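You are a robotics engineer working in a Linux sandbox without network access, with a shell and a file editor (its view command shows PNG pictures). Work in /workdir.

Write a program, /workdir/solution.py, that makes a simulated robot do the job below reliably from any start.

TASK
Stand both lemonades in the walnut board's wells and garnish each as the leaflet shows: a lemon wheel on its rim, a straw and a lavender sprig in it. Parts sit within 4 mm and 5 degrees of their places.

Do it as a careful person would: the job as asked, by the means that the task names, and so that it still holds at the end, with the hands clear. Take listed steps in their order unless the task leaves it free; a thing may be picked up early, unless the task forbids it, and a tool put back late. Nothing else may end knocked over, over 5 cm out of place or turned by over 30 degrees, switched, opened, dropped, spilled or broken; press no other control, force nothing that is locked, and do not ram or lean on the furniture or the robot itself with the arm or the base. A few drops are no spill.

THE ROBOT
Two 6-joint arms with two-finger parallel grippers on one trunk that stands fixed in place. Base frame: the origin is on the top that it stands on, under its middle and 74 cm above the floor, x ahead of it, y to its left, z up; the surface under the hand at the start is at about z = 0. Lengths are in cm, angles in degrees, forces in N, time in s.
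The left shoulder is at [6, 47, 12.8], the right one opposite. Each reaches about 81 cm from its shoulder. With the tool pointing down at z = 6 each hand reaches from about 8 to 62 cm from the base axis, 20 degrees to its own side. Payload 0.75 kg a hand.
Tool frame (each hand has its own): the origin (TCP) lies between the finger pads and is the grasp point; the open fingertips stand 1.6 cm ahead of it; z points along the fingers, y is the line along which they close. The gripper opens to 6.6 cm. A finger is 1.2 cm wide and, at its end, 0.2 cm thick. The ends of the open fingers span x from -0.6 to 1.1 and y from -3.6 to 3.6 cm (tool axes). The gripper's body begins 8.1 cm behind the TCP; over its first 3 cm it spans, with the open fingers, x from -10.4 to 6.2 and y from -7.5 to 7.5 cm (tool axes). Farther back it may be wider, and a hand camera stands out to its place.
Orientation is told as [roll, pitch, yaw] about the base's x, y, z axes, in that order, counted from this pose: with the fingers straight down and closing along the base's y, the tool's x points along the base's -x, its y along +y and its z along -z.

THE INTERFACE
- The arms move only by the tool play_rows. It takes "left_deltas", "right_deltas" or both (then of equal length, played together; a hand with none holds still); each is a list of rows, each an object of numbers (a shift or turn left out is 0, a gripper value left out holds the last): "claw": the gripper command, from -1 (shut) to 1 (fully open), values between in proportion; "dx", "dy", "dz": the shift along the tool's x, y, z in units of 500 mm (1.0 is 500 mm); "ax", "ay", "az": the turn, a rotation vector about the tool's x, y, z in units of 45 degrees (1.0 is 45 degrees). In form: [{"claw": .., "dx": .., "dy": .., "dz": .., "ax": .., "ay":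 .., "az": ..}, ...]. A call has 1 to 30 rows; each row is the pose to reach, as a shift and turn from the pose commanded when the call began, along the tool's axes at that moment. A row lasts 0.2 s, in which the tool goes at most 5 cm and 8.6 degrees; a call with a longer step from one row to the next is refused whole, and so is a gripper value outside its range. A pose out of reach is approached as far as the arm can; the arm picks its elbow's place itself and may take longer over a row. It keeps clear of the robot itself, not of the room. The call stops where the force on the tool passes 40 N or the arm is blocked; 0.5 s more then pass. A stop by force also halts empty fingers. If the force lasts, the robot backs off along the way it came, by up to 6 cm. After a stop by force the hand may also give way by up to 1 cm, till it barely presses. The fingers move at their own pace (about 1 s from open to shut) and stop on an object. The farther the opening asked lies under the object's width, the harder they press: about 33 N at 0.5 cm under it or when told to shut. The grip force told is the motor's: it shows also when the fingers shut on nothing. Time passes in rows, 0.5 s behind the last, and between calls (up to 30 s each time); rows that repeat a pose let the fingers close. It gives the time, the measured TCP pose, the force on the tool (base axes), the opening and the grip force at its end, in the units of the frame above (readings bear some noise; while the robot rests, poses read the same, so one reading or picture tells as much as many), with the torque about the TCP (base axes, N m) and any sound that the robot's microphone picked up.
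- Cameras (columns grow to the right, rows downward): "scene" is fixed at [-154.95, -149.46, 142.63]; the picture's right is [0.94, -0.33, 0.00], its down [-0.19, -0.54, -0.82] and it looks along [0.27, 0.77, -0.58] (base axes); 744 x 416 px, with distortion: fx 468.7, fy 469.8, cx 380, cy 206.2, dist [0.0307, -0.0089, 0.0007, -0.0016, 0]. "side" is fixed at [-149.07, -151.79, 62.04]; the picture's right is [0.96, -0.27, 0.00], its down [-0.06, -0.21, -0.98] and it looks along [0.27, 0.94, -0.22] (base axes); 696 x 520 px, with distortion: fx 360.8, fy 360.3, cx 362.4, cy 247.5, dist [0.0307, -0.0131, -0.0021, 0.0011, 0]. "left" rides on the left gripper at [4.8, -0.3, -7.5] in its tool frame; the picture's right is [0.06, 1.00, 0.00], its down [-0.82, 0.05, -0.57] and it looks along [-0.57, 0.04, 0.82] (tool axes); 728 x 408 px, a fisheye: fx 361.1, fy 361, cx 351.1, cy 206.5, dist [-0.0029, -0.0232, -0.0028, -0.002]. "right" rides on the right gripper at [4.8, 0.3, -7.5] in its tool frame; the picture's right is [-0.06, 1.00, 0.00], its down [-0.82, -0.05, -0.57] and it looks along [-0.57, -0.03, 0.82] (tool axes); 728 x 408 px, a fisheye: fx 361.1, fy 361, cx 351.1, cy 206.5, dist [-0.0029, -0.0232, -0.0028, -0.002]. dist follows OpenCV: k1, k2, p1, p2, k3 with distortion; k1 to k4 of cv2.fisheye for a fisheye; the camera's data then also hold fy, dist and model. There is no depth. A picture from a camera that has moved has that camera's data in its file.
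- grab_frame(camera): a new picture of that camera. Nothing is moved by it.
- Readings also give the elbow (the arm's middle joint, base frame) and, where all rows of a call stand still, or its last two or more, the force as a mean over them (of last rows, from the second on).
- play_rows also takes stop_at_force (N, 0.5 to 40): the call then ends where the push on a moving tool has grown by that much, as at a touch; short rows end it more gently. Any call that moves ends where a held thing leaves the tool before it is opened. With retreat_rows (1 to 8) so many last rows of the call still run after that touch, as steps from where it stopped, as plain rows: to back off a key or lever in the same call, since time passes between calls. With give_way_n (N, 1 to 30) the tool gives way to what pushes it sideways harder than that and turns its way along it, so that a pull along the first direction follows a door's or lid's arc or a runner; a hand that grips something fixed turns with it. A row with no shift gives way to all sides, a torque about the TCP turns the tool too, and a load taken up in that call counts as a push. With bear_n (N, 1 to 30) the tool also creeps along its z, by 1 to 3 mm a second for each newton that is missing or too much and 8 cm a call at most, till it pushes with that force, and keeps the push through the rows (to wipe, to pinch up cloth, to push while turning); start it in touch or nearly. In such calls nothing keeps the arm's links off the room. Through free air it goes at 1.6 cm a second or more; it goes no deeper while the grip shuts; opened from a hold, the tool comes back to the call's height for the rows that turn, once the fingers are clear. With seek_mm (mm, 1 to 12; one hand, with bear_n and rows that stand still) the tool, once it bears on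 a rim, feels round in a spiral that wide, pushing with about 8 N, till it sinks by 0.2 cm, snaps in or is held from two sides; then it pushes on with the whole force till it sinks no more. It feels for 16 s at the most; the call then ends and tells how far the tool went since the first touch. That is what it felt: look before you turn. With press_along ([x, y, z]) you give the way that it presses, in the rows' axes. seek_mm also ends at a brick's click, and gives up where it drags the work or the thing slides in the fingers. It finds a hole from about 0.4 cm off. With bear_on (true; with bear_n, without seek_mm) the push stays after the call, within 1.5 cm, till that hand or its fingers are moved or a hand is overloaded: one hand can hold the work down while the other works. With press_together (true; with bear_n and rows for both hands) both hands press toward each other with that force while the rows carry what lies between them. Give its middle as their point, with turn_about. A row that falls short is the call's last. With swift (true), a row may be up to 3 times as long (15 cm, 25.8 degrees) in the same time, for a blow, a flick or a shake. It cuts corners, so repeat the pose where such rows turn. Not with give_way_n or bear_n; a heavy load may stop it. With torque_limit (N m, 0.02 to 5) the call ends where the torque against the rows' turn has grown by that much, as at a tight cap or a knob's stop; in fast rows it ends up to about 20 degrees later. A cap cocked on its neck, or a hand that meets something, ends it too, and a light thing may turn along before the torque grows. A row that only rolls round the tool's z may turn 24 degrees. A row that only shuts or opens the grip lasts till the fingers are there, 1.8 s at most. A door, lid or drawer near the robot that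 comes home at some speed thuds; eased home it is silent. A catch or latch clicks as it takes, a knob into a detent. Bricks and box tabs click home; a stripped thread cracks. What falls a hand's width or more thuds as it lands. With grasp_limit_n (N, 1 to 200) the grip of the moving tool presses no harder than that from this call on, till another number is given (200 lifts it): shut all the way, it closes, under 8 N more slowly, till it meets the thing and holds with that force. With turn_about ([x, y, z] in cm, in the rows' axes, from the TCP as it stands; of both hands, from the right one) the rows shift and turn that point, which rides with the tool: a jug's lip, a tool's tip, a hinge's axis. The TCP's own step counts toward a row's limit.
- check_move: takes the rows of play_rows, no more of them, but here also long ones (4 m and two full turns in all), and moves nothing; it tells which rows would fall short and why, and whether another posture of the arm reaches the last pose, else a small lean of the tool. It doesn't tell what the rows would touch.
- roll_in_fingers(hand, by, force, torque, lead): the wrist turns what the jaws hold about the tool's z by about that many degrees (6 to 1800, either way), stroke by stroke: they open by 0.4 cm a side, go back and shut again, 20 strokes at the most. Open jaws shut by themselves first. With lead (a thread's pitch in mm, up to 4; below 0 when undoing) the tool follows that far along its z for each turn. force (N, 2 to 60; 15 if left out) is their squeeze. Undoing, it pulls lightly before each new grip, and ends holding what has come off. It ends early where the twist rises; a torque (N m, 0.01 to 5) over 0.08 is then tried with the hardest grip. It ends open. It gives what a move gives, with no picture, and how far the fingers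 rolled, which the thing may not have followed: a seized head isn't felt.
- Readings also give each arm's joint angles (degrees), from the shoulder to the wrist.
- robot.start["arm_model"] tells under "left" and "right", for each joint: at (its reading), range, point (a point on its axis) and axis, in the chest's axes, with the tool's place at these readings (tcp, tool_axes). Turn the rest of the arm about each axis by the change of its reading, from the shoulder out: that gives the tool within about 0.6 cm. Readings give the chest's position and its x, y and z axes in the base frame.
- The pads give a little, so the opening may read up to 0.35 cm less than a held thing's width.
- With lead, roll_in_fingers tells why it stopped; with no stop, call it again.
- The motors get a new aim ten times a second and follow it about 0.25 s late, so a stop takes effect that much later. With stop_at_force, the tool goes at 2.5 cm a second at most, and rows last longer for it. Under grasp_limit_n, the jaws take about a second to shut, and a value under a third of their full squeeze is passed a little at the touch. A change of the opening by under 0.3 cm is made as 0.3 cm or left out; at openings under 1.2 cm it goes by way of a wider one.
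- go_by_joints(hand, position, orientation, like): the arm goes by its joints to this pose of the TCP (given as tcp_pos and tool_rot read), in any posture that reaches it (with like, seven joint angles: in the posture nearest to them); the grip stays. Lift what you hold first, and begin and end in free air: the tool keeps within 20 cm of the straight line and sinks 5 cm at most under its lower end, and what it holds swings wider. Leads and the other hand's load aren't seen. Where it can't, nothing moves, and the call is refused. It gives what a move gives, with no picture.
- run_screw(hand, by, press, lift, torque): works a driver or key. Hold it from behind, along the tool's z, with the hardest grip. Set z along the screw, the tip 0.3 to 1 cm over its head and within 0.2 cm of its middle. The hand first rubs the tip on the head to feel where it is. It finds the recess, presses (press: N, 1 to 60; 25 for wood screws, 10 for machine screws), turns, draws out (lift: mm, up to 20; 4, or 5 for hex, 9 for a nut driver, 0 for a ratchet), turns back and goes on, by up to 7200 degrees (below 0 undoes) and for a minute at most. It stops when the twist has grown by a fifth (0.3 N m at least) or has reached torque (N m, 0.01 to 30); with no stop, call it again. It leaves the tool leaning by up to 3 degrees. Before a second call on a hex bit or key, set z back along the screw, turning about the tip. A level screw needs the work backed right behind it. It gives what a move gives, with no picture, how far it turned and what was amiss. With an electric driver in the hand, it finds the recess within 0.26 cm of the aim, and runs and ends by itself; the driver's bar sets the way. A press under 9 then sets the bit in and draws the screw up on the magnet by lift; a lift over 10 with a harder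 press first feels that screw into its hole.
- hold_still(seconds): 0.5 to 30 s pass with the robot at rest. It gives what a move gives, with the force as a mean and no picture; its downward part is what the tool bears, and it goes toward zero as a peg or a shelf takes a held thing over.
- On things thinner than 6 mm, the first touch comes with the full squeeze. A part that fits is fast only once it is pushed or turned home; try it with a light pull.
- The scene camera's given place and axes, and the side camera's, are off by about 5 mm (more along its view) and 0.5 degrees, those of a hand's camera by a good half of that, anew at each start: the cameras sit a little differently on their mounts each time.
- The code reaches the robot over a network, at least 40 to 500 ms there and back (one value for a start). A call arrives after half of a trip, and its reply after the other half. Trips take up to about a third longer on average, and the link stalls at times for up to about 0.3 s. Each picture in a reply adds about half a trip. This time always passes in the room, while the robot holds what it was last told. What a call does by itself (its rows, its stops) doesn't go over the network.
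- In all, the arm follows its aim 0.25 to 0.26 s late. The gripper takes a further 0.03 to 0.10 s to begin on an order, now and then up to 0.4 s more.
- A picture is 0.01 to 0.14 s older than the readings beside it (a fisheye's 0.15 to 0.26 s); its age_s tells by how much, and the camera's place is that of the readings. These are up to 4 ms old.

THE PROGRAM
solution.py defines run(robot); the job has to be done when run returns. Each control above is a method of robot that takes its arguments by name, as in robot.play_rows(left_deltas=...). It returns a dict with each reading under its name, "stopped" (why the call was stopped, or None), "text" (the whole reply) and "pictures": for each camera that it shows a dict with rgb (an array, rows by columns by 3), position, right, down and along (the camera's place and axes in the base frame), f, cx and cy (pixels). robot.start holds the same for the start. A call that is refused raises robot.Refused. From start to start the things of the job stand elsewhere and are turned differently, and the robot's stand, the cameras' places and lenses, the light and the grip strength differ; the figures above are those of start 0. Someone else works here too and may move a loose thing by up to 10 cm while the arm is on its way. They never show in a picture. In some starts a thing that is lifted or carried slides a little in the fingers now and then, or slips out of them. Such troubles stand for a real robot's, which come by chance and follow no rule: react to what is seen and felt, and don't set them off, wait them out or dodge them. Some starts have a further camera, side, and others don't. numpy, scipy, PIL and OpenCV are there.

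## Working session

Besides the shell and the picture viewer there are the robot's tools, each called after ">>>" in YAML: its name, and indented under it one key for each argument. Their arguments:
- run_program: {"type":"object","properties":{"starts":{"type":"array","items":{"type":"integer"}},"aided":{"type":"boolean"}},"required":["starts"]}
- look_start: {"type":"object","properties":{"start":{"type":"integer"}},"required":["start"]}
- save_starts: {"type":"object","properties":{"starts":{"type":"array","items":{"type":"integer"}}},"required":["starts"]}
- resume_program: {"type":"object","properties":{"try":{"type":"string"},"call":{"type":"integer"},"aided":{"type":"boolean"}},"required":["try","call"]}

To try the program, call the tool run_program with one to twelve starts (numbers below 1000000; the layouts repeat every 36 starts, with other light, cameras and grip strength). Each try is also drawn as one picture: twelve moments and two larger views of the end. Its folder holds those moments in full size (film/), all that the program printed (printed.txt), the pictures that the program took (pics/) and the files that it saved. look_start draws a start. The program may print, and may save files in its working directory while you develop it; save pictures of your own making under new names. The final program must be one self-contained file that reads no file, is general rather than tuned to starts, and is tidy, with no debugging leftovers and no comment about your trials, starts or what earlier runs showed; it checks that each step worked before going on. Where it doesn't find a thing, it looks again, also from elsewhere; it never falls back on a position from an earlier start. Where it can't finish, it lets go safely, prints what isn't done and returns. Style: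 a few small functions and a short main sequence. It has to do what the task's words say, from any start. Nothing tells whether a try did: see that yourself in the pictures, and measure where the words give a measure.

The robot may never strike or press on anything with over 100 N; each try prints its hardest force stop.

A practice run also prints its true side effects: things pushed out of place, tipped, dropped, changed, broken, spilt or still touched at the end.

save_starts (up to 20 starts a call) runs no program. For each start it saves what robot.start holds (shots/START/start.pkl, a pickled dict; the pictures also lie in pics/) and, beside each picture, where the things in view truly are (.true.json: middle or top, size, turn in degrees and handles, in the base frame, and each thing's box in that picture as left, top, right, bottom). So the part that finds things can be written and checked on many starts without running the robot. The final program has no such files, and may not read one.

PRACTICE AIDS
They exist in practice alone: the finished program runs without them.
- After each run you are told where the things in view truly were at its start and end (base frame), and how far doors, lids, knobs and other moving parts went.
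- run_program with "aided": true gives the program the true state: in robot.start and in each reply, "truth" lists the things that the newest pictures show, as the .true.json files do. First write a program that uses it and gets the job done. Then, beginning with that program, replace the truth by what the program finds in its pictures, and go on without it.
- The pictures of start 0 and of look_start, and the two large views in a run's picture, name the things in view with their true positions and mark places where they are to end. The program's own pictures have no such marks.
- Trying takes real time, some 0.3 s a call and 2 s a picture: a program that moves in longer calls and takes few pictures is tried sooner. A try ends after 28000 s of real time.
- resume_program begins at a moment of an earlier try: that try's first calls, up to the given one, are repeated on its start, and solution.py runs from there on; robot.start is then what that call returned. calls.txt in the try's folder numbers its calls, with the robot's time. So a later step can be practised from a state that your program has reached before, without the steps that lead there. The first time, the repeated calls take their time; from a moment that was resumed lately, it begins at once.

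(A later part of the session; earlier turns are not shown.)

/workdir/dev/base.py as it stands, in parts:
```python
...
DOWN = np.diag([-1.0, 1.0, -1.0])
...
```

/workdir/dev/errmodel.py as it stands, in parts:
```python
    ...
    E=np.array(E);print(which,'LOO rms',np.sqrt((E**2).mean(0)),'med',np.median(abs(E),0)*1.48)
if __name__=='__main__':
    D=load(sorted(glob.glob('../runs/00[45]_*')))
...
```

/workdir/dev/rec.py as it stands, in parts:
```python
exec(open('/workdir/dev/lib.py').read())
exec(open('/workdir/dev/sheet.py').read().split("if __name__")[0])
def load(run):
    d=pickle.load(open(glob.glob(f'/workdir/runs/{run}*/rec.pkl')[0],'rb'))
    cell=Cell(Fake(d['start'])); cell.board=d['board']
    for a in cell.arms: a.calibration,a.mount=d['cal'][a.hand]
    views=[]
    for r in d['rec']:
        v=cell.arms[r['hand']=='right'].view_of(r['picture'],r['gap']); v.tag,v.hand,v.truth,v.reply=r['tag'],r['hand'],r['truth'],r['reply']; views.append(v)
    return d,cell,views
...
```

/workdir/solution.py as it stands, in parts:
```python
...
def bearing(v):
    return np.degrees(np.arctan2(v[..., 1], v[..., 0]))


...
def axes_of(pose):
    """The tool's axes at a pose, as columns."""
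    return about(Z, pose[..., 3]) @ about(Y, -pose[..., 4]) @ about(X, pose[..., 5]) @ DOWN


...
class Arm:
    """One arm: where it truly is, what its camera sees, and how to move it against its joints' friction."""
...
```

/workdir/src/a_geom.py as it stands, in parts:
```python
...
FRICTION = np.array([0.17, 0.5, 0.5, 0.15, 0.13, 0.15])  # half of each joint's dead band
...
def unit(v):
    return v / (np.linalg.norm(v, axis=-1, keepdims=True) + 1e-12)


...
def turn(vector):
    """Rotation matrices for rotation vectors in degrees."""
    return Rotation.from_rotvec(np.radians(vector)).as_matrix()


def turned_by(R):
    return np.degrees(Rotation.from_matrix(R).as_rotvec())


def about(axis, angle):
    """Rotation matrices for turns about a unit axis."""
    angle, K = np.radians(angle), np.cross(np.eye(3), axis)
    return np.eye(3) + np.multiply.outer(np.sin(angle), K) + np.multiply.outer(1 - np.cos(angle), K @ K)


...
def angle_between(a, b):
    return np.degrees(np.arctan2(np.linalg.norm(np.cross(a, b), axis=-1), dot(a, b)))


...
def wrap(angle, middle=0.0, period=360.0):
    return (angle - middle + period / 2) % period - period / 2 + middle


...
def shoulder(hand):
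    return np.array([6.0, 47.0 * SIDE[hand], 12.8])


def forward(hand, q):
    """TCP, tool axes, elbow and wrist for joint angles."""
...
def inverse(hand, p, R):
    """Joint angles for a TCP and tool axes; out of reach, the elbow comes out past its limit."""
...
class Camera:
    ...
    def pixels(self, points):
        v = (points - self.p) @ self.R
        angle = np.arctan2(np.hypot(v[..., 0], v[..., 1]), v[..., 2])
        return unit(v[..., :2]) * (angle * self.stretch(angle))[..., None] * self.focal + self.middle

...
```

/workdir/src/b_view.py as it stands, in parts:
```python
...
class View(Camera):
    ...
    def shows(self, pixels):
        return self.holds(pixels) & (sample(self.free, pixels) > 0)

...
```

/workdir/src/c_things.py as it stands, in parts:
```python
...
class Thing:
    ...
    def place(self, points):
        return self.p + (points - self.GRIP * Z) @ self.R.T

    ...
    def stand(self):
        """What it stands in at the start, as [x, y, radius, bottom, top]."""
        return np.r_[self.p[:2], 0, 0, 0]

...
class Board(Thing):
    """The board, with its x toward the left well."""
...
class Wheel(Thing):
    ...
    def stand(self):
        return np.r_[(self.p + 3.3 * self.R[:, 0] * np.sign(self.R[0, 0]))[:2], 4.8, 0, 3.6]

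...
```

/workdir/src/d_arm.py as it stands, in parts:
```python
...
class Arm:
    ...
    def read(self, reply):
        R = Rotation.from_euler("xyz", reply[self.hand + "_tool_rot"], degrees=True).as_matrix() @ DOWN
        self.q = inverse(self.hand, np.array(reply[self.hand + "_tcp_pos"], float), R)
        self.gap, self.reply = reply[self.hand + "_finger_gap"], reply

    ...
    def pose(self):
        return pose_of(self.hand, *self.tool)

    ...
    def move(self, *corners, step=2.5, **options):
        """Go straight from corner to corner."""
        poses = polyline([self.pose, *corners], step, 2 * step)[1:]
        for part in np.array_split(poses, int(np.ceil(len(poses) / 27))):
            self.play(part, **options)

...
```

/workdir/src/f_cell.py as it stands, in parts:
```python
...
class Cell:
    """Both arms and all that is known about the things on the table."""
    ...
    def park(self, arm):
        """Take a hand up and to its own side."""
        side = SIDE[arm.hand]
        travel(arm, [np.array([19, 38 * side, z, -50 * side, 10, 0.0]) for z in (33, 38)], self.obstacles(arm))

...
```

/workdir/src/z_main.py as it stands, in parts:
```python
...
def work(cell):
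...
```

View /workdir/start0/pics/000_right.png

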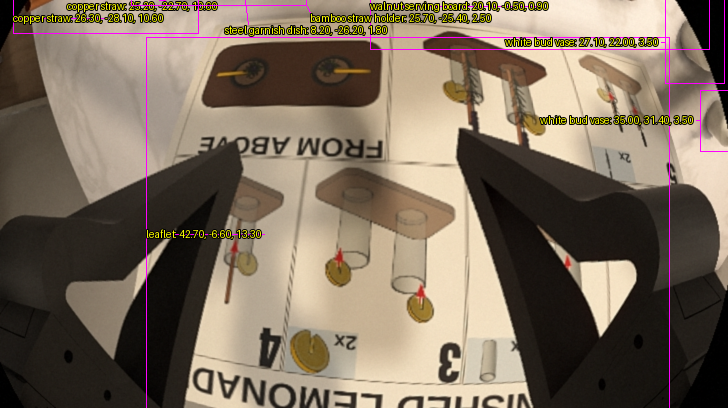

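View /workdir/start0/pics/000_left.png

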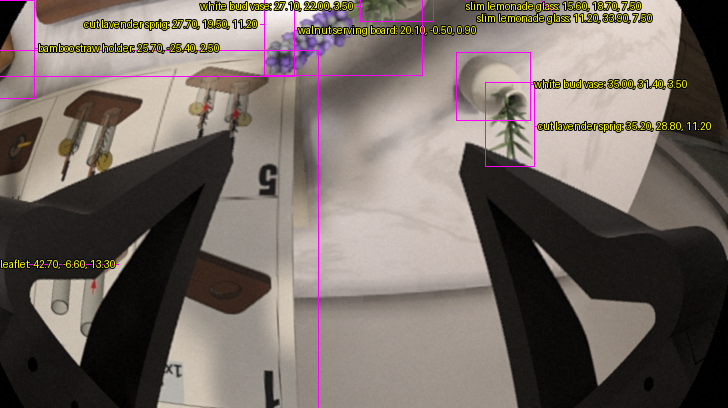

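```bash
cd /workdir && ls runs/012_start3/pics | head -8; sed -n 1,12p runs/012_start3/calls.txt | cut -c1-200; grep -n grab runs/012_start3/calls.txt | head -4 | cut -c1-200; cat runs/012_start3/pics/$(ls runs/012_start3/pics | grep json | sed -n 7p) | head -c 900; python3 - <<'E'
import pickle
d=pickle.load(open('/workdir/shots/3/start.pkl','rb'));print([k for k in d]); print({k:(v if k!='rgb' else v.shape) for k,v in d['pictures']['left'].items()})
E
```

```text
000_left.json
000_left.png
000_right.json
000_right.png
000_scene.json
000_scene.png
000_side.json
000_side.png
1 1.9 s play_rows
2 4.9 s play_rows
3 6.6 s play_rows
4 9.8 s play_rows
5 10.0 s grab_frame
6 15.1 s play_rows
7 16.4 s hold_still
8 16.6 s grab_frame
9 20.2 s play_rows
10 21.4 s hold_still
11 21.6 s grab_frame
12 26.8 s play_rows
5:5 10.0 s grab_frame
8:8 16.6 s grab_frame
11:11 21.6 s grab_frame
15:15 34.4 s grab_frame
{"position": [24.25, 5.64, 16.5], "right": [0.4483, 0.7396, 0.5019], "down": [0.5423, -0.6715, 0.5051], "along": [0.7106, 0.0458, -0.7021], "f": 361.1, "cx": 351.1, "cy": 206.5, "fy": 361.0, "dist": [-0.0029, -0.0232, -0.0028, -0.002], "model": "fisheye", "age_s": 0.244}['stopped', 'text', 'time_s', 'left_tcp_pos', 'left_tool_rot', 'left_ft_force', 'left_wrist_torque', 'left_finger_gap', 'left_gripper_force', 'left_joint angles', 'left_elbow', 'right_tcp_pos', 'right_tool_rot', 'right_ft_force', 'right_wrist_torque', 'right_finger_gap', 'right_gripper_force', 'right_joint angles', 'right_elbow', 'chest position', 'chest axes', 'pictures', 'arm_model']
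{'position': array([26.63, 15.94, 31.9 ]), 'right': array([-0.0569,  0.9983,  0.0125]), 'down': array([0.8235, 0.0399, 0.566 ]), 'along': array([ 0.5646,  0.0424, -0.8243]), 'f': 361.1, 'cx': 351.1, 'cy': 206.5, 'fy': 361.0, 'dist': array([-0.0029, -0.0232, -0.0028, -0.002 ]), 'model': 'fisheye', 'age_s': 0.166, 'rgb': (408, 728, 3)}
```

```bash
cd /workdir && python3 dev/tools_layout.py; cp -r src old/src_$(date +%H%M)
```

```text
(no output)
```

```bash
cd /workdir && ls runs/012_start3/pics | sed -n 9,20p; grep -c grab runs/012_start3/calls.txt; ls runs/012_start3/pics | wc -l; cat runs/012_start3/printed.txt | head -20 | cut -c1-200
```

```text
006_scene.json
006_scene.png
010_right.json
010_right.png
014_right.json
014_right.png
020_left.json
020_left.png
024_left.json
024_left.png
035_left.json
035_left.png
97
202
```

View /tmp/lay0.png

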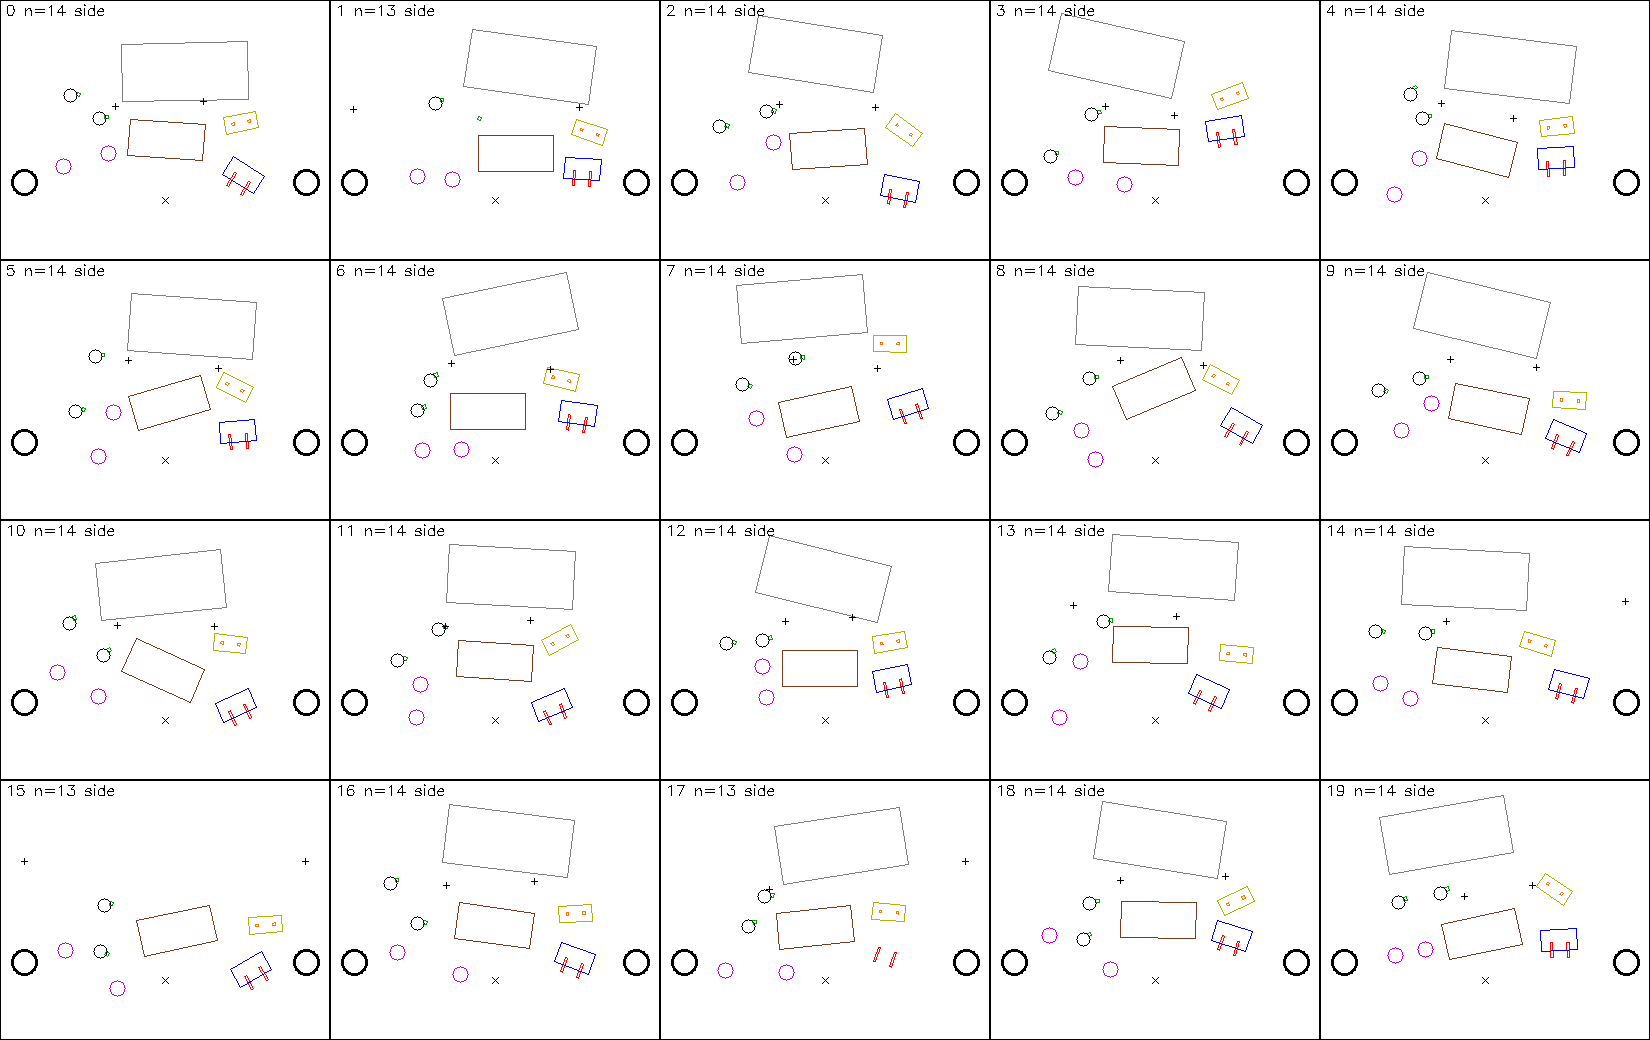

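```bash
cd /workdir && mkdir -p old/dev && mv dev/ex?.py dev/base.py dev/errmodel.py dev/fingerfit.py dev/truefit.py dev/viz.py dev/t_cal.py dev/t_fk.py dev/crop*.py dev/colours.py old/dev/ && cat > dev/lib.py <<'E'
import glob,pickle,sys,time,os,json
for f in sorted(glob.glob('/workdir/src/[a-z]_*.py')): exec(compile(open(f).read(),f,'exec'))
np.set_printoptions(precision=2,suppress=True,linewidth=200)
class Fake:
    def __init__(s,start): s.start=start
KEY={'walnut': 'board', 'slim': 'glass', 'slit': 'wheel', 'copper': 'straw', 'cut': 'sprig', 'white': 'vase', 'bamboo': 'holder', 'steel': 'dish'}
E
cat > dev/smoke.py <<'E'
"""Kinematic dry run with perfect sight: tests the planning on the saved layouts."""
exec(open('/workdir/dev/lib.py').read())
import traceback
class Kin:
    class Refused(Exception): pass
    def __init__(s,start):
        s.start=start;s.r={k:v for k,v in start.items()};s.t=0;s.calls=0;s.pics=0
    def tool(s,h): return np.array(s.r[h+'_tcp_pos'],float),Rotation.from_euler('xyz',s.r[h+'_tool_rot'],degrees=True).as_matrix()@DOWN
    def hold_still(s,seconds): s.t+=seconds;s.calls+=1;return dict(s.r)
    def grab_frame(s,camera):
        s.pics+=1;s.calls+=1;a=s.cell.arms[camera];p,R=s.tool(camera);A=R@a.given_mount[1]
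        return dict(s.r,pictures={camera:dict(s.start['pictures'][camera],position=p+R@a.given_mount[0],right=A[:,0],down=A[:,1],along=A[:,2])})
    def play_rows(s,left_deltas=None,right_deltas=None,grasp_limit_n=None,**kw):
        h='left' if left_deltas else 'right';rows=left_deltas or right_deltas;p,R=s.tool(h);s.calls+=1;s.t+=.2*len(rows)+.5
        assert 1<=len(rows)<=30,len(rows)
        D=np.array([[r.get(k,0) for k in('dx','dy','dz','ax','ay','az')] for r in [{}]+rows]);Rs=turn(45*D[:,3:])
        st=np.linalg.norm(np.diff(50*D[:,:3],axis=0),axis=1).max();tu=np.linalg.norm(turned_by(np.swapaxes(Rs[:-1],1,2)@Rs[1:]),axis=1).max()
        assert st<=5 and tu<=8.6,(st,tu)
        if 'claw' in rows[-1]:
            g=(rows[-1]['claw']+1)*3.3;s.r[h+'_finger_gap']=g if g>.1 else {30:5.5,5:.6,12:.68,3:1.}.get(grasp_limit_n,.6)
            return dict(s.r)
        p,R=p+R@D[-1,:3]*50,R@Rs[-1]
        q=inverse(h,p,R);e,w=forward(h,q)[2:]
        q[1]+=.02*np.linalg.norm((w-shoulder(h))[:2])*0;q0=s.cell.arms[h].q
        def droop(q):
            e,w=forward(h,q)[2:];return np.array([0,.02*np.linalg.norm((w-shoulder(h))[:2]),.017*np.linalg.norm((w-e)[:2]),0,0,0])
        # rows count from the last command
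        a=s.cell.arms[h];c=a.q+FRICTION*a.slack-droop(a.q);p,R=forward(h,c)[:2]
        q=inverse(h,p+R@D[-1,:3]*50,R@Rs[-1]);q=q+droop(q+droop(q));p,R=forward(h,q)[:2]
        s.r[h+'_tcp_pos']=p;s.r[h+'_tool_rot']=Rotation.from_matrix(R@DOWN).as_euler('xyz',degrees=True)
        return dict(s.r)
def true_things(n):
    T={}
    for c in('scene','side','left','right'):
        f=f'/workdir/shots/{n}/pics/000_{c}.true.json'
        if os.path.exists(f):
            for t in json.load(open(f))['things']: T[t['name'],tuple(t['centre'])]=t
    out=[];board=None
    for t in T.values():
        k=KEY.get(t['name'].split()[0]);c=np.array(t['centre']);R=about(Z,t['yaw'])@about(Y,t['tilt'])
        if k=='board': board=Board(c*[1,1,0],about(Z,wrap(t['yaw'],90,180)))
        for kind,name,m in((Glass,'glass',7.5),(Wheel,'wheel',0),(Straw,'straw',10),(Sprig,'sprig',11.5)):
            if k==name: out.append(kind(c+(kind.GRIP-m)*R[:,2],R))
    return board,out
def smoke(n,verbose=False):
    G=globals();rob=Kin(pickle.load(open(f'/workdir/shots/{n}/start.pkl','rb')));cell=rob.cell=Cell(rob);board,things=true_things(n);notes=[]
    def ready(cell):
        cell.board=board;cell.stock=list(things);cell.stands=[t.stand()[None] for t in things]
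        for arm in cell.arms.values():
            back = 6 * unit((shoulder(arm.hand) - arm.pose[:3])[:2]);arm.move(np.r_[arm.pose[:2] + back, 30.5, arm.pose[3:]]);cell.park(arm)
    def share(views,t): return [round(float(v.shows(v.pixels(t.place(t.MARKS))).mean()),1) for v in views]
    def sight(views,thing,prior): return thing
    def compare(cell,well,views,guesses,prior):
        t=guesses[0];d=[unit((v.p-t.p)*[1,1,0]) for v in views[:2]];a=angle_between(*d)
        s=f'{t.NAME[:6]} w{well} z{t.p[2]:.1f} apart {a:.0f} dist {[int(np.linalg.norm(v.p-t.p)) for v in views[:2]]} elev {[int(90-angle_between(v.p-t.p,Z)) for v in views[:2]]} {share(views[:2],t)}'
        if verbose: print('   ',s)
        elif a<35 or a>150: notes.append(s)
        return t
    G.update(get_ready=ready,sight=sight,compare=compare,survey=lambda *a:None)
    t0=time.process_time()
    try: work(cell)
    except Exception: notes.append(traceback.format_exc()[-500:])
    print(n,f'placed {len(cell.placed)} t {rob.t:.0f} calls {rob.calls} pics {rob.pics} cpu {time.process_time()-t0:.0f}',*notes,sep=' | ',flush=True)
if __name__=='__main__':
    for n in sys.argv[1:]: smoke(int(n),len(sys.argv)==2)
E
export OMP_NUM_THREADS=1; timeout 500 python3 dev/smoke.py 3
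```

```text
    glass w1 z15.5 apart 82 dist [22, 25] elev [16, 24] [1.0, 1.0]
    glass w1 z13.5 apart 72 dist [20, 18] elev [12, 9] [1.0, 1.0]
    glass w1 z12.2 apart 87 dist [18, 20] elev [16, 15] [0.7, 1.0]
    glass w1 z12.2 apart 100 dist [23, 20] elev [20, 18] [1.0, 1.0]
    glass w0 z15.5 apart 50 dist [22, 28] elev [16, 23] [1.0, 1.0]
    glass w0 z13.5 apart 72 dist [32, 23] elev [11, 21] [1.0, 1.0]
    glass w0 z12.2 apart 73 dist [23, 29] elev [15, 22] [1.0, 1.0]
    glass w0 z12.2 apart 64 dist [27, 21] elev [20, 15] [1.0, 1.0]
    lemon  w0 z22.1 apart 92 dist [21, 17] elev [-2, -11] [1.0, 1.0]
    lemon  w0 z20.4 apart 90 dist [18, 21] elev [18, 2] [1.0, 1.0]
    lemon  w0 z17.1 apart 101 dist [20, 16] elev [10, 13] [1.0, 1.0]
    lemon  w0 z17.1 apart 87 dist [16, 18] elev [21, 8] [1.0, 1.0]
    lemon  w1 z22.1 apart 75 dist [17, 20] elev [-6, 2] [1.0, 1.0]
    lemon  w1 z20.4 apart 77 dist [18, 17] elev [-2, -1] [1.0, 1.0]
    lemon  w1 z17.1 apart 81 dist [22, 18] elev [9, 7] [1.0, 1.0]
    lemon  w1 z17.1 apart 106 dist [18, 17] elev [11, 15] [1.0, 1.0]
the left arm has no clear way to where it is needed
    straw w0 z36.8 apart 78 dist [21, 19] elev [-15, -19] [1.0, 1.0]
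    straw w0 z35.3 apart 87 dist [19, 24] elev [-17, -15] [1.0, 1.0]
    straw w0 z21.3 apart 98 dist [17, 19] elev [-1, 8] [1.0, 1.0]
    straw w0 z20.5 apart 98 dist [20, 17] elev [-3, 0] [1.0, 1.0]
    straw w1 z36.8 apart 89 dist [22, 20] elev [-21, -22] [1.0, 1.0]
    straw w1 z35.3 apart 85 dist [22, 24] elev [-23, -16] [1.0, 1.0]
    straw w1 z21.3 apart 86 dist [17, 22] elev [8, -2] [1.0, 1.0]
    straw w1 z20.5 apart 96 dist [16, 17] elev [9, 11] [1.0, 1.0]
    lavend w1 z40.2 apart 69 dist [20, 27] elev [-39, -26] [0.8, 1.0]
    lavend w1 z38.7 apart 70 dist [21, 19] elev [-28, -40] [1.0, 1.0]
    lavend w1 z24.7 apart 83 dist [21, 21] elev [-11, -14] [1.0, 1.0]
    lavend w1 z23.9 apart 84 dist [17, 16] elev [-14, -12] [1.0, 0.8]
    lavend w0 z40.2 apart 84 dist [22, 25] elev [-33, -17] [1.0, 1.0]
    lavend w0 z38.7 apart 74 dist [26, 21] elev [-14, -30] [1.0, 1.0]
    lavend w0 z24.7 apart 79 dist [16, 23] elev [-14, -2] [1.0, 1.0]
    lavend w0 z23.9 apart 92 dist [25, 15] elev [-6, -11] [1.0, 0.8]
3 | placed 8 t 716 calls 511 pics 137 cpu 55
```

```bash
cd /workdir && cat > dev/devkit.py <<'E'


# ======== development only
import pickle, time, traceback, io, builtins
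np.set_printoptions(precision=2, suppress=True, linewidth=200)
OUT, REC, PICS, CTX = [], [], [], {}
KEY = {'walnut': 'Board', 'slim': 'Glass', 'slit': 'Wheel', 'copper': 'Straw', 'cut': 'Sprig', 'white': 'vase', 'bamboo': 'holder', 'steel': 'dish'}
MID = dict(Board=.85, Glass=7.5, Wheel=0, Straw=10, Sprig=11.5)
def say(*a):
    s = io.StringIO(); builtins.print(*a, file=s); OUT.append('%4d %5.0f p%-3d ' % (CTX.get('n', 0), CTX.get('t', 0), len(PICS)) + s.getvalue().rstrip())
    open('out.txt', 'a').write(OUT[-1] + '\n')
def print(*a):
    say('**', *a); builtins.print(CTX.get('n', 0), *a)
class Spy:
    def __init__(s, robot): s.robot, s.start, s.Refused = robot, robot.start, robot.Refused
    def __getattr__(s, name):
        def call(**kw):
            r = getattr(s.robot, name)(**kw); CTX['n'] = CTX.get('n', 0) + 1
            if 'time_s' in r: CTX['t'] = r['time_s']
            if name == 'grab_frame':
                pic = r['pictures'][kw['camera']]; pic['k'], pic['hand'] = len(PICS), kw['camera']
                PICS.append(dict({k: v for k, v in pic.items() if k != 'rgb'}, truth=r.get('truth'), call=CTX['n']))
                for t in r.get('truth') or []:
                    if 'board' in t['name']: CTX['board'] = t
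            odd = {k: v for k, v in r.items() if v and ('reach' in k or 'sound' in k or 'short' in k or k == 'stopped' or 'heard' in k or 'micro' in k)}
            if odd: say('!!', name, odd)
            return r
        return call
def gauge():
    b, t = CTX['cell'].board, CTX.get('board')
    if b is None or t is None: return None
    a = wrap(bearing(b.R[:, 0]) - t['yaw'], 0, 180); R = about(Z, a)
    return a, R, np.r_[b.p[:2], 0] - R @ np.r_[t['centre'][:2], 0]
def vs_truth(thing, views, g=None):
    name = type(thing).__name__; m = thing.place(MID[name] * Z); g = g or gauge()
    tilt = angle_between(thing.R[:, 2], Z)
    T = [t for v in sorted(views, key=lambda v: -v.picture.get('k', -1))[:3] for t in (PICS[v.picture['k']]['truth'] or []) if KEY.get(t['name'].split()[0]) == name]
    s = f'{name} at {m} tilt {tilt:.2f}' + (' yaw %.1f' % wrap(bearing(thing.R[:, 0]), 90, 180) if name == 'Wheel' else '')
    if not T or not g: return s
    t = min(T, key=lambda t: np.linalg.norm(g[1] @ t['centre'] + g[2] - m).round(0))
    return s + f" | err {m - g[1] @ t['centre'] - g[2]} true tilt {t['tilt']}" + (' yawerr %.1f' % wrap(bearing(thing.R[:, 0]) - t['yaw'] - g[0], 0, 180) if name == 'Wheel' else '')
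def _vd(v): return dict(k=v.picture.get('k'), tool=v.tool, p=v.p, R=v.R, gap=v.gap)
def _td(t): return type(t).__name__, t.p, t.R
_measure = measure
def measure(views, things, spreads, *a):
    fit = _measure(views, things, spreads, *a); CTX['fit'] = fit
    if CTX.get('tag'):
        CTX['last'] = dict(tag=CTX['tag'], call=CTX.get('n'), views=[_vd(v) for v in views], things=[_td(t) for t in things], spreads=spreads, reaches=a, gauge=gauge(), out=[_td(t) for t in fit.things])
    return fit
def _spied(name, f, before=None, after=None):
    def g(*a, **k):
        old = CTX.get('tag'); CTX['tag'] = name
        if before: before(*a, **k)
        r = None
        try:
            r = f(*a, **k); return r
        finally:
            if after: after(r, *a, **k)
            CTX['tag'] = old
    return g
def _report(name):
    def after(r, *a, **k):
        fit = CTX['fit']; REC.append(CTX['last']); n = len(fit.views)
        sd = np.sqrt(np.diag(fit.covariance))[6 * n:6 * n + 6]
        say(f'  {name} #{len(REC) - 1}', vs_truth(fit.things[0], fit.views), '| q', ' '.join('/'.join('%d:%d' % x for x in zip(h, s)) for h, s in zip(fit.hits.T, fit.shown.T)), 'sd %.2f %.2f' % (sd[:3].max(), sd[3:5].max()))
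    return after
def _state(a): return f"{a.hand} {a.pose} F {a.reply[a.hand + '_ft_force']} gap {a.gap}"
def _stock(r, cell, *a, **k):
    for t in cell.stock:
        say('  stock', vs_truth(t, [SimpleNamespace(picture=p) for p in PICS if any(KEY.get(x['name'].split()[0]) == type(t).__name__ for x in p['truth'] or [])][-3:]))
    CTX['ready'] = dict(call=CTX.get('n'), board=_td(cell.board), stock=[_td(t) for t in cell.stock], cal={h: (a.calibration, a.mount, a.given_mount) for h, a in cell.arms.items()})
sight = _spied('sight', sight, after=_report('sight'))
compare = _spied('compare', compare, after=_report('compare'))
get_ready = _spied('ready', get_ready, after=_stock)
add = _spied('add', add, before=lambda cell, kind, well, *a, **k: say('ADD', kind.__name__, well), after=lambda r, *a, **k: say('ADDED', r))
_grip = Arm.grip
def _spy_grip(s, gap, *a, **k):
    _grip(s, gap, *a, **k); say('  grip', gap, _state(s))
Arm.grip = _spy_grip
_settle = Arm.settle
def _spy_settle(s, goal, *a, **k):
    n = CTX['n']; r = _settle(s, goal, *a, **k); p, R = s.tool
    say('   settle', CTX['n'] - n, p - goal[:3], turned_by(R @ axes_of(goal).T), 'F', s.reply[s.hand + '_ft_force']); return r
Arm.settle = _spy_settle
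_Cell_init = Cell.__init__
def _spy_init(s, robot): _Cell_init(s, robot); CTX['cell'] = s
Cell.__init__ = _spy_init
_run = run
def run(robot):
    t0 = time.time(); c0 = time.process_time()
    try: _run(Spy(robot))
    except Exception: say(traceback.format_exc()); builtins.print('CRASH', OUT[-1][-400:])
    say('real %.0f s cpu %.0f' % (time.time() - t0, time.process_time() - c0))
    pickle.dump(dict(rec=REC, pics=PICS, ready=CTX.get('ready')), open('rec.pkl', 'wb'))
E
cat > dev/mk.sh <<'E'
#!/bin/bash
# usage: mk.sh [final | extra.py]  -> solution.py, with the dev kit unless final
cd /workdir
if [ "$1" = final ]; then cat src/[a-z]_*.py > solution.py; else cat src/[a-z]_*.py ${1:+dev/$1} dev/devkit.py > solution.py; fi
python3 -m py_compile solution.py
E
dev/mk.sh && export OMP_NUM_THREADS=1 && (nohup python3 dev/smoke.py $(seq 0 35) > /tmp/smoke.txt 2>&1 &)
```

```text
(no output)
```

>>> run_program:
  starts: [3,0]
  aided: true

```text
start 3: the program ran to its end; ended at 31 s after 13 calls; force stops 0; side effects: none; picture: runs/015_start3/film.png
truly, at the start (base frame, cm): walnut serving board middle [18.0, 4.5, 0.9], turned -93.0 degrees; slim lemonade glass middle [5.2, 10.1, 7.5], turned -68.0 degrees; slit lemon wheel middle [20.1, -21.1, 3.2], turned 9.0 degrees; copper straw middle [33.7, -22.4, 10.6], turned -70.0 degrees; cut lavender sprig middle [29.3, 18.6, 11.2], turned -89.0 degrees; slim lemonade glass middle [7.5, 26.5, 7.5], turned -72.0 degrees; slit lemon wheel middle [21.0, -26.6, 3.2], turned 9.0 degrees; copper straw middle [35.6, -27.7, 10.6], turned -70.0 degrees; cut lavender sprig middle [15.7, 32.7, 11.2], turned -91.0 degrees; leaflet middle [48.0, 12.8, 13.3], turned -103.0 degrees; white bud vase middle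 [28.6, 21.1, 3.5], turned -88.0 degrees; steel garnish dish middle [23.8, -23.3, 1.8], turned -81.0 degrees; bamboo straw holder middle [34.6, -25.0, 2.5], turned -70.0 degrees; white bud vase middle [14.6, 35.0, 3.5], turned -89.0 degrees
truly, at the end (base frame, cm): walnut serving board middle [18.0, 4.5, 0.9], turned -93.0 degrees; slim lemonade glass middle [5.2, 10.1, 7.5], turned -68.0 degrees; slit lemon wheel middle [20.1, -21.1, 3.2], turned 9.0 degrees; copper straw middle [33.7, -22.4, 10.6], turned -70.0 degrees; cut lavender sprig middle [29.3, 18.6, 11.2], turned -89.0 degrees; slim lemonade glass middle [7.5, 26.5, 7.5], turned -72.0 degrees; slit lemon wheel middle [21.0, -26.6, 3.2], turned 9.0 degrees; copper straw middle [35.6, -27.7, 10.6], turned -70.0 degrees; cut lavender sprig middle [15.7, 32.7, 11.2], turned -91.0 degrees; white bud vase middle [14.6, 35.0, 3.5], turned -89.0 degrees; white bud vase middle [28.6, 21.1, 3.5], turned -88.0 degrees; steel garnish dish middle [23.8, -23.3, 1.8], turned -81.0 degrees; bamboo straw holder middle [34.6, -25.0, 2.5], turned -70.0 degrees; leaflet middle [48.0, 12.8, 13.3], turned -103.0 degrees
CRASH ^^^^^^^^^^^^^^^^^^^^^^^^^^^^^^^^^^^^^^^^^^^^^^^^^^^
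  File "solution.py", line 889, in travel_to_best
    return best[travel(arm, poses[best], obstacles)]
                ~~~~~~^^^^^^^^^^^^^^^^^^^^^^^^^^^^^
  File "solution.py", line 884, in travel
    raise Trouble(f"the {arm.hand} arm has no clear way to where it is needed")
<run_path>.Trouble: the left arm has no clear way to where it is needed

start 0: the program ran to its end; ended at 2618 s after 1312 calls; force stops 0; side effects: gn sprig2 broken; picture: runs/015_start0/film.png
truly, at the start (base frame, cm): walnut serving board middle [20.1, -0.5, 0.9], turned -94.0 degrees; slim lemonade glass middle [15.6, 18.7, 7.5], turned -124.0 degrees; slit lemon wheel middle [6.9, -22.1, 3.2], turned -32.0 degrees; copper straw middle [25.2, -22.7, 10.6], turned -79.0 degrees; cut lavender sprig middle [27.7, 19.5, 11.2], turned -91.0 degrees; slim lemonade glass middle [11.2, 33.9, 7.5], turned -74.0 degrees; slit lemon wheel middle [3.9, -26.8, 3.2], turned -32.0 degrees; copper straw middle [26.3, -28.1, 10.6], turned -79.0 degrees; cut lavender sprig middle [35.2, 28.8, 11.2], turned -111.0 degrees; leaflet middle [42.7, -6.6, 13.3], turned -89.0 degrees; white bud vase middle [27.1, 22.0, 3.5], turned -90.0 degrees; bamboo straw holder middle [25.7, -25.4, 2.5], turned -79.0 degrees; white bud vase middle [35.0, 31.4, 3.5], turned -109.0 degrees; steel garnish dish middle [8.2, -26.2, 1.8], turned -122.0 degrees
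truly, at the end (base frame, cm): walnut serving board middle [20.2, -0.5, 0.9], turned -94.0 degrees; slim lemonade glass middle [19.6, -6.5, 8.3], turned -112.0 degrees; slit lemon wheel middle [20.8, 8.2, 15.4], turned -96.0 degrees; copper straw middle [20.3, -7.9, 11.9], turned -64.0 degrees; cut lavender sprig middle [19.0, -8.3, 13.2], turned -91.0 degrees; slim lemonade glass middle [20.6, 5.5, 8.3], turned -109.0 degrees; slit lemon wheel middle [19.4, -9.3, 15.4], turned -94.0 degrees; copper straw middle [21.5, 6.7, 11.9], turned -62.0 degrees; cut lavender sprig middle [22.0, 6.1, 12.9], turned -103.0 degrees; bamboo straw holder middle [25.7, -25.4, 2.5], turned -79.0 degrees; white bud vase middle [35.0, 31.4, 3.5], turned -109.0 degrees; steel garnish dish middle [8.2, -26.2, 1.8], turned -122.0 degrees; white bud vase middle [27.1, 22.0, 3.5], turned -90.0 degrees
995 there is no room to take the lavender sprig
1003 there is no room to take the lavender sprig
1003 not done: lavender sprig 1
1269 the lavender sprig is not where it was
1301 the fingers have missed the lavender sprig
1310 not done: lavender sprig 0
```

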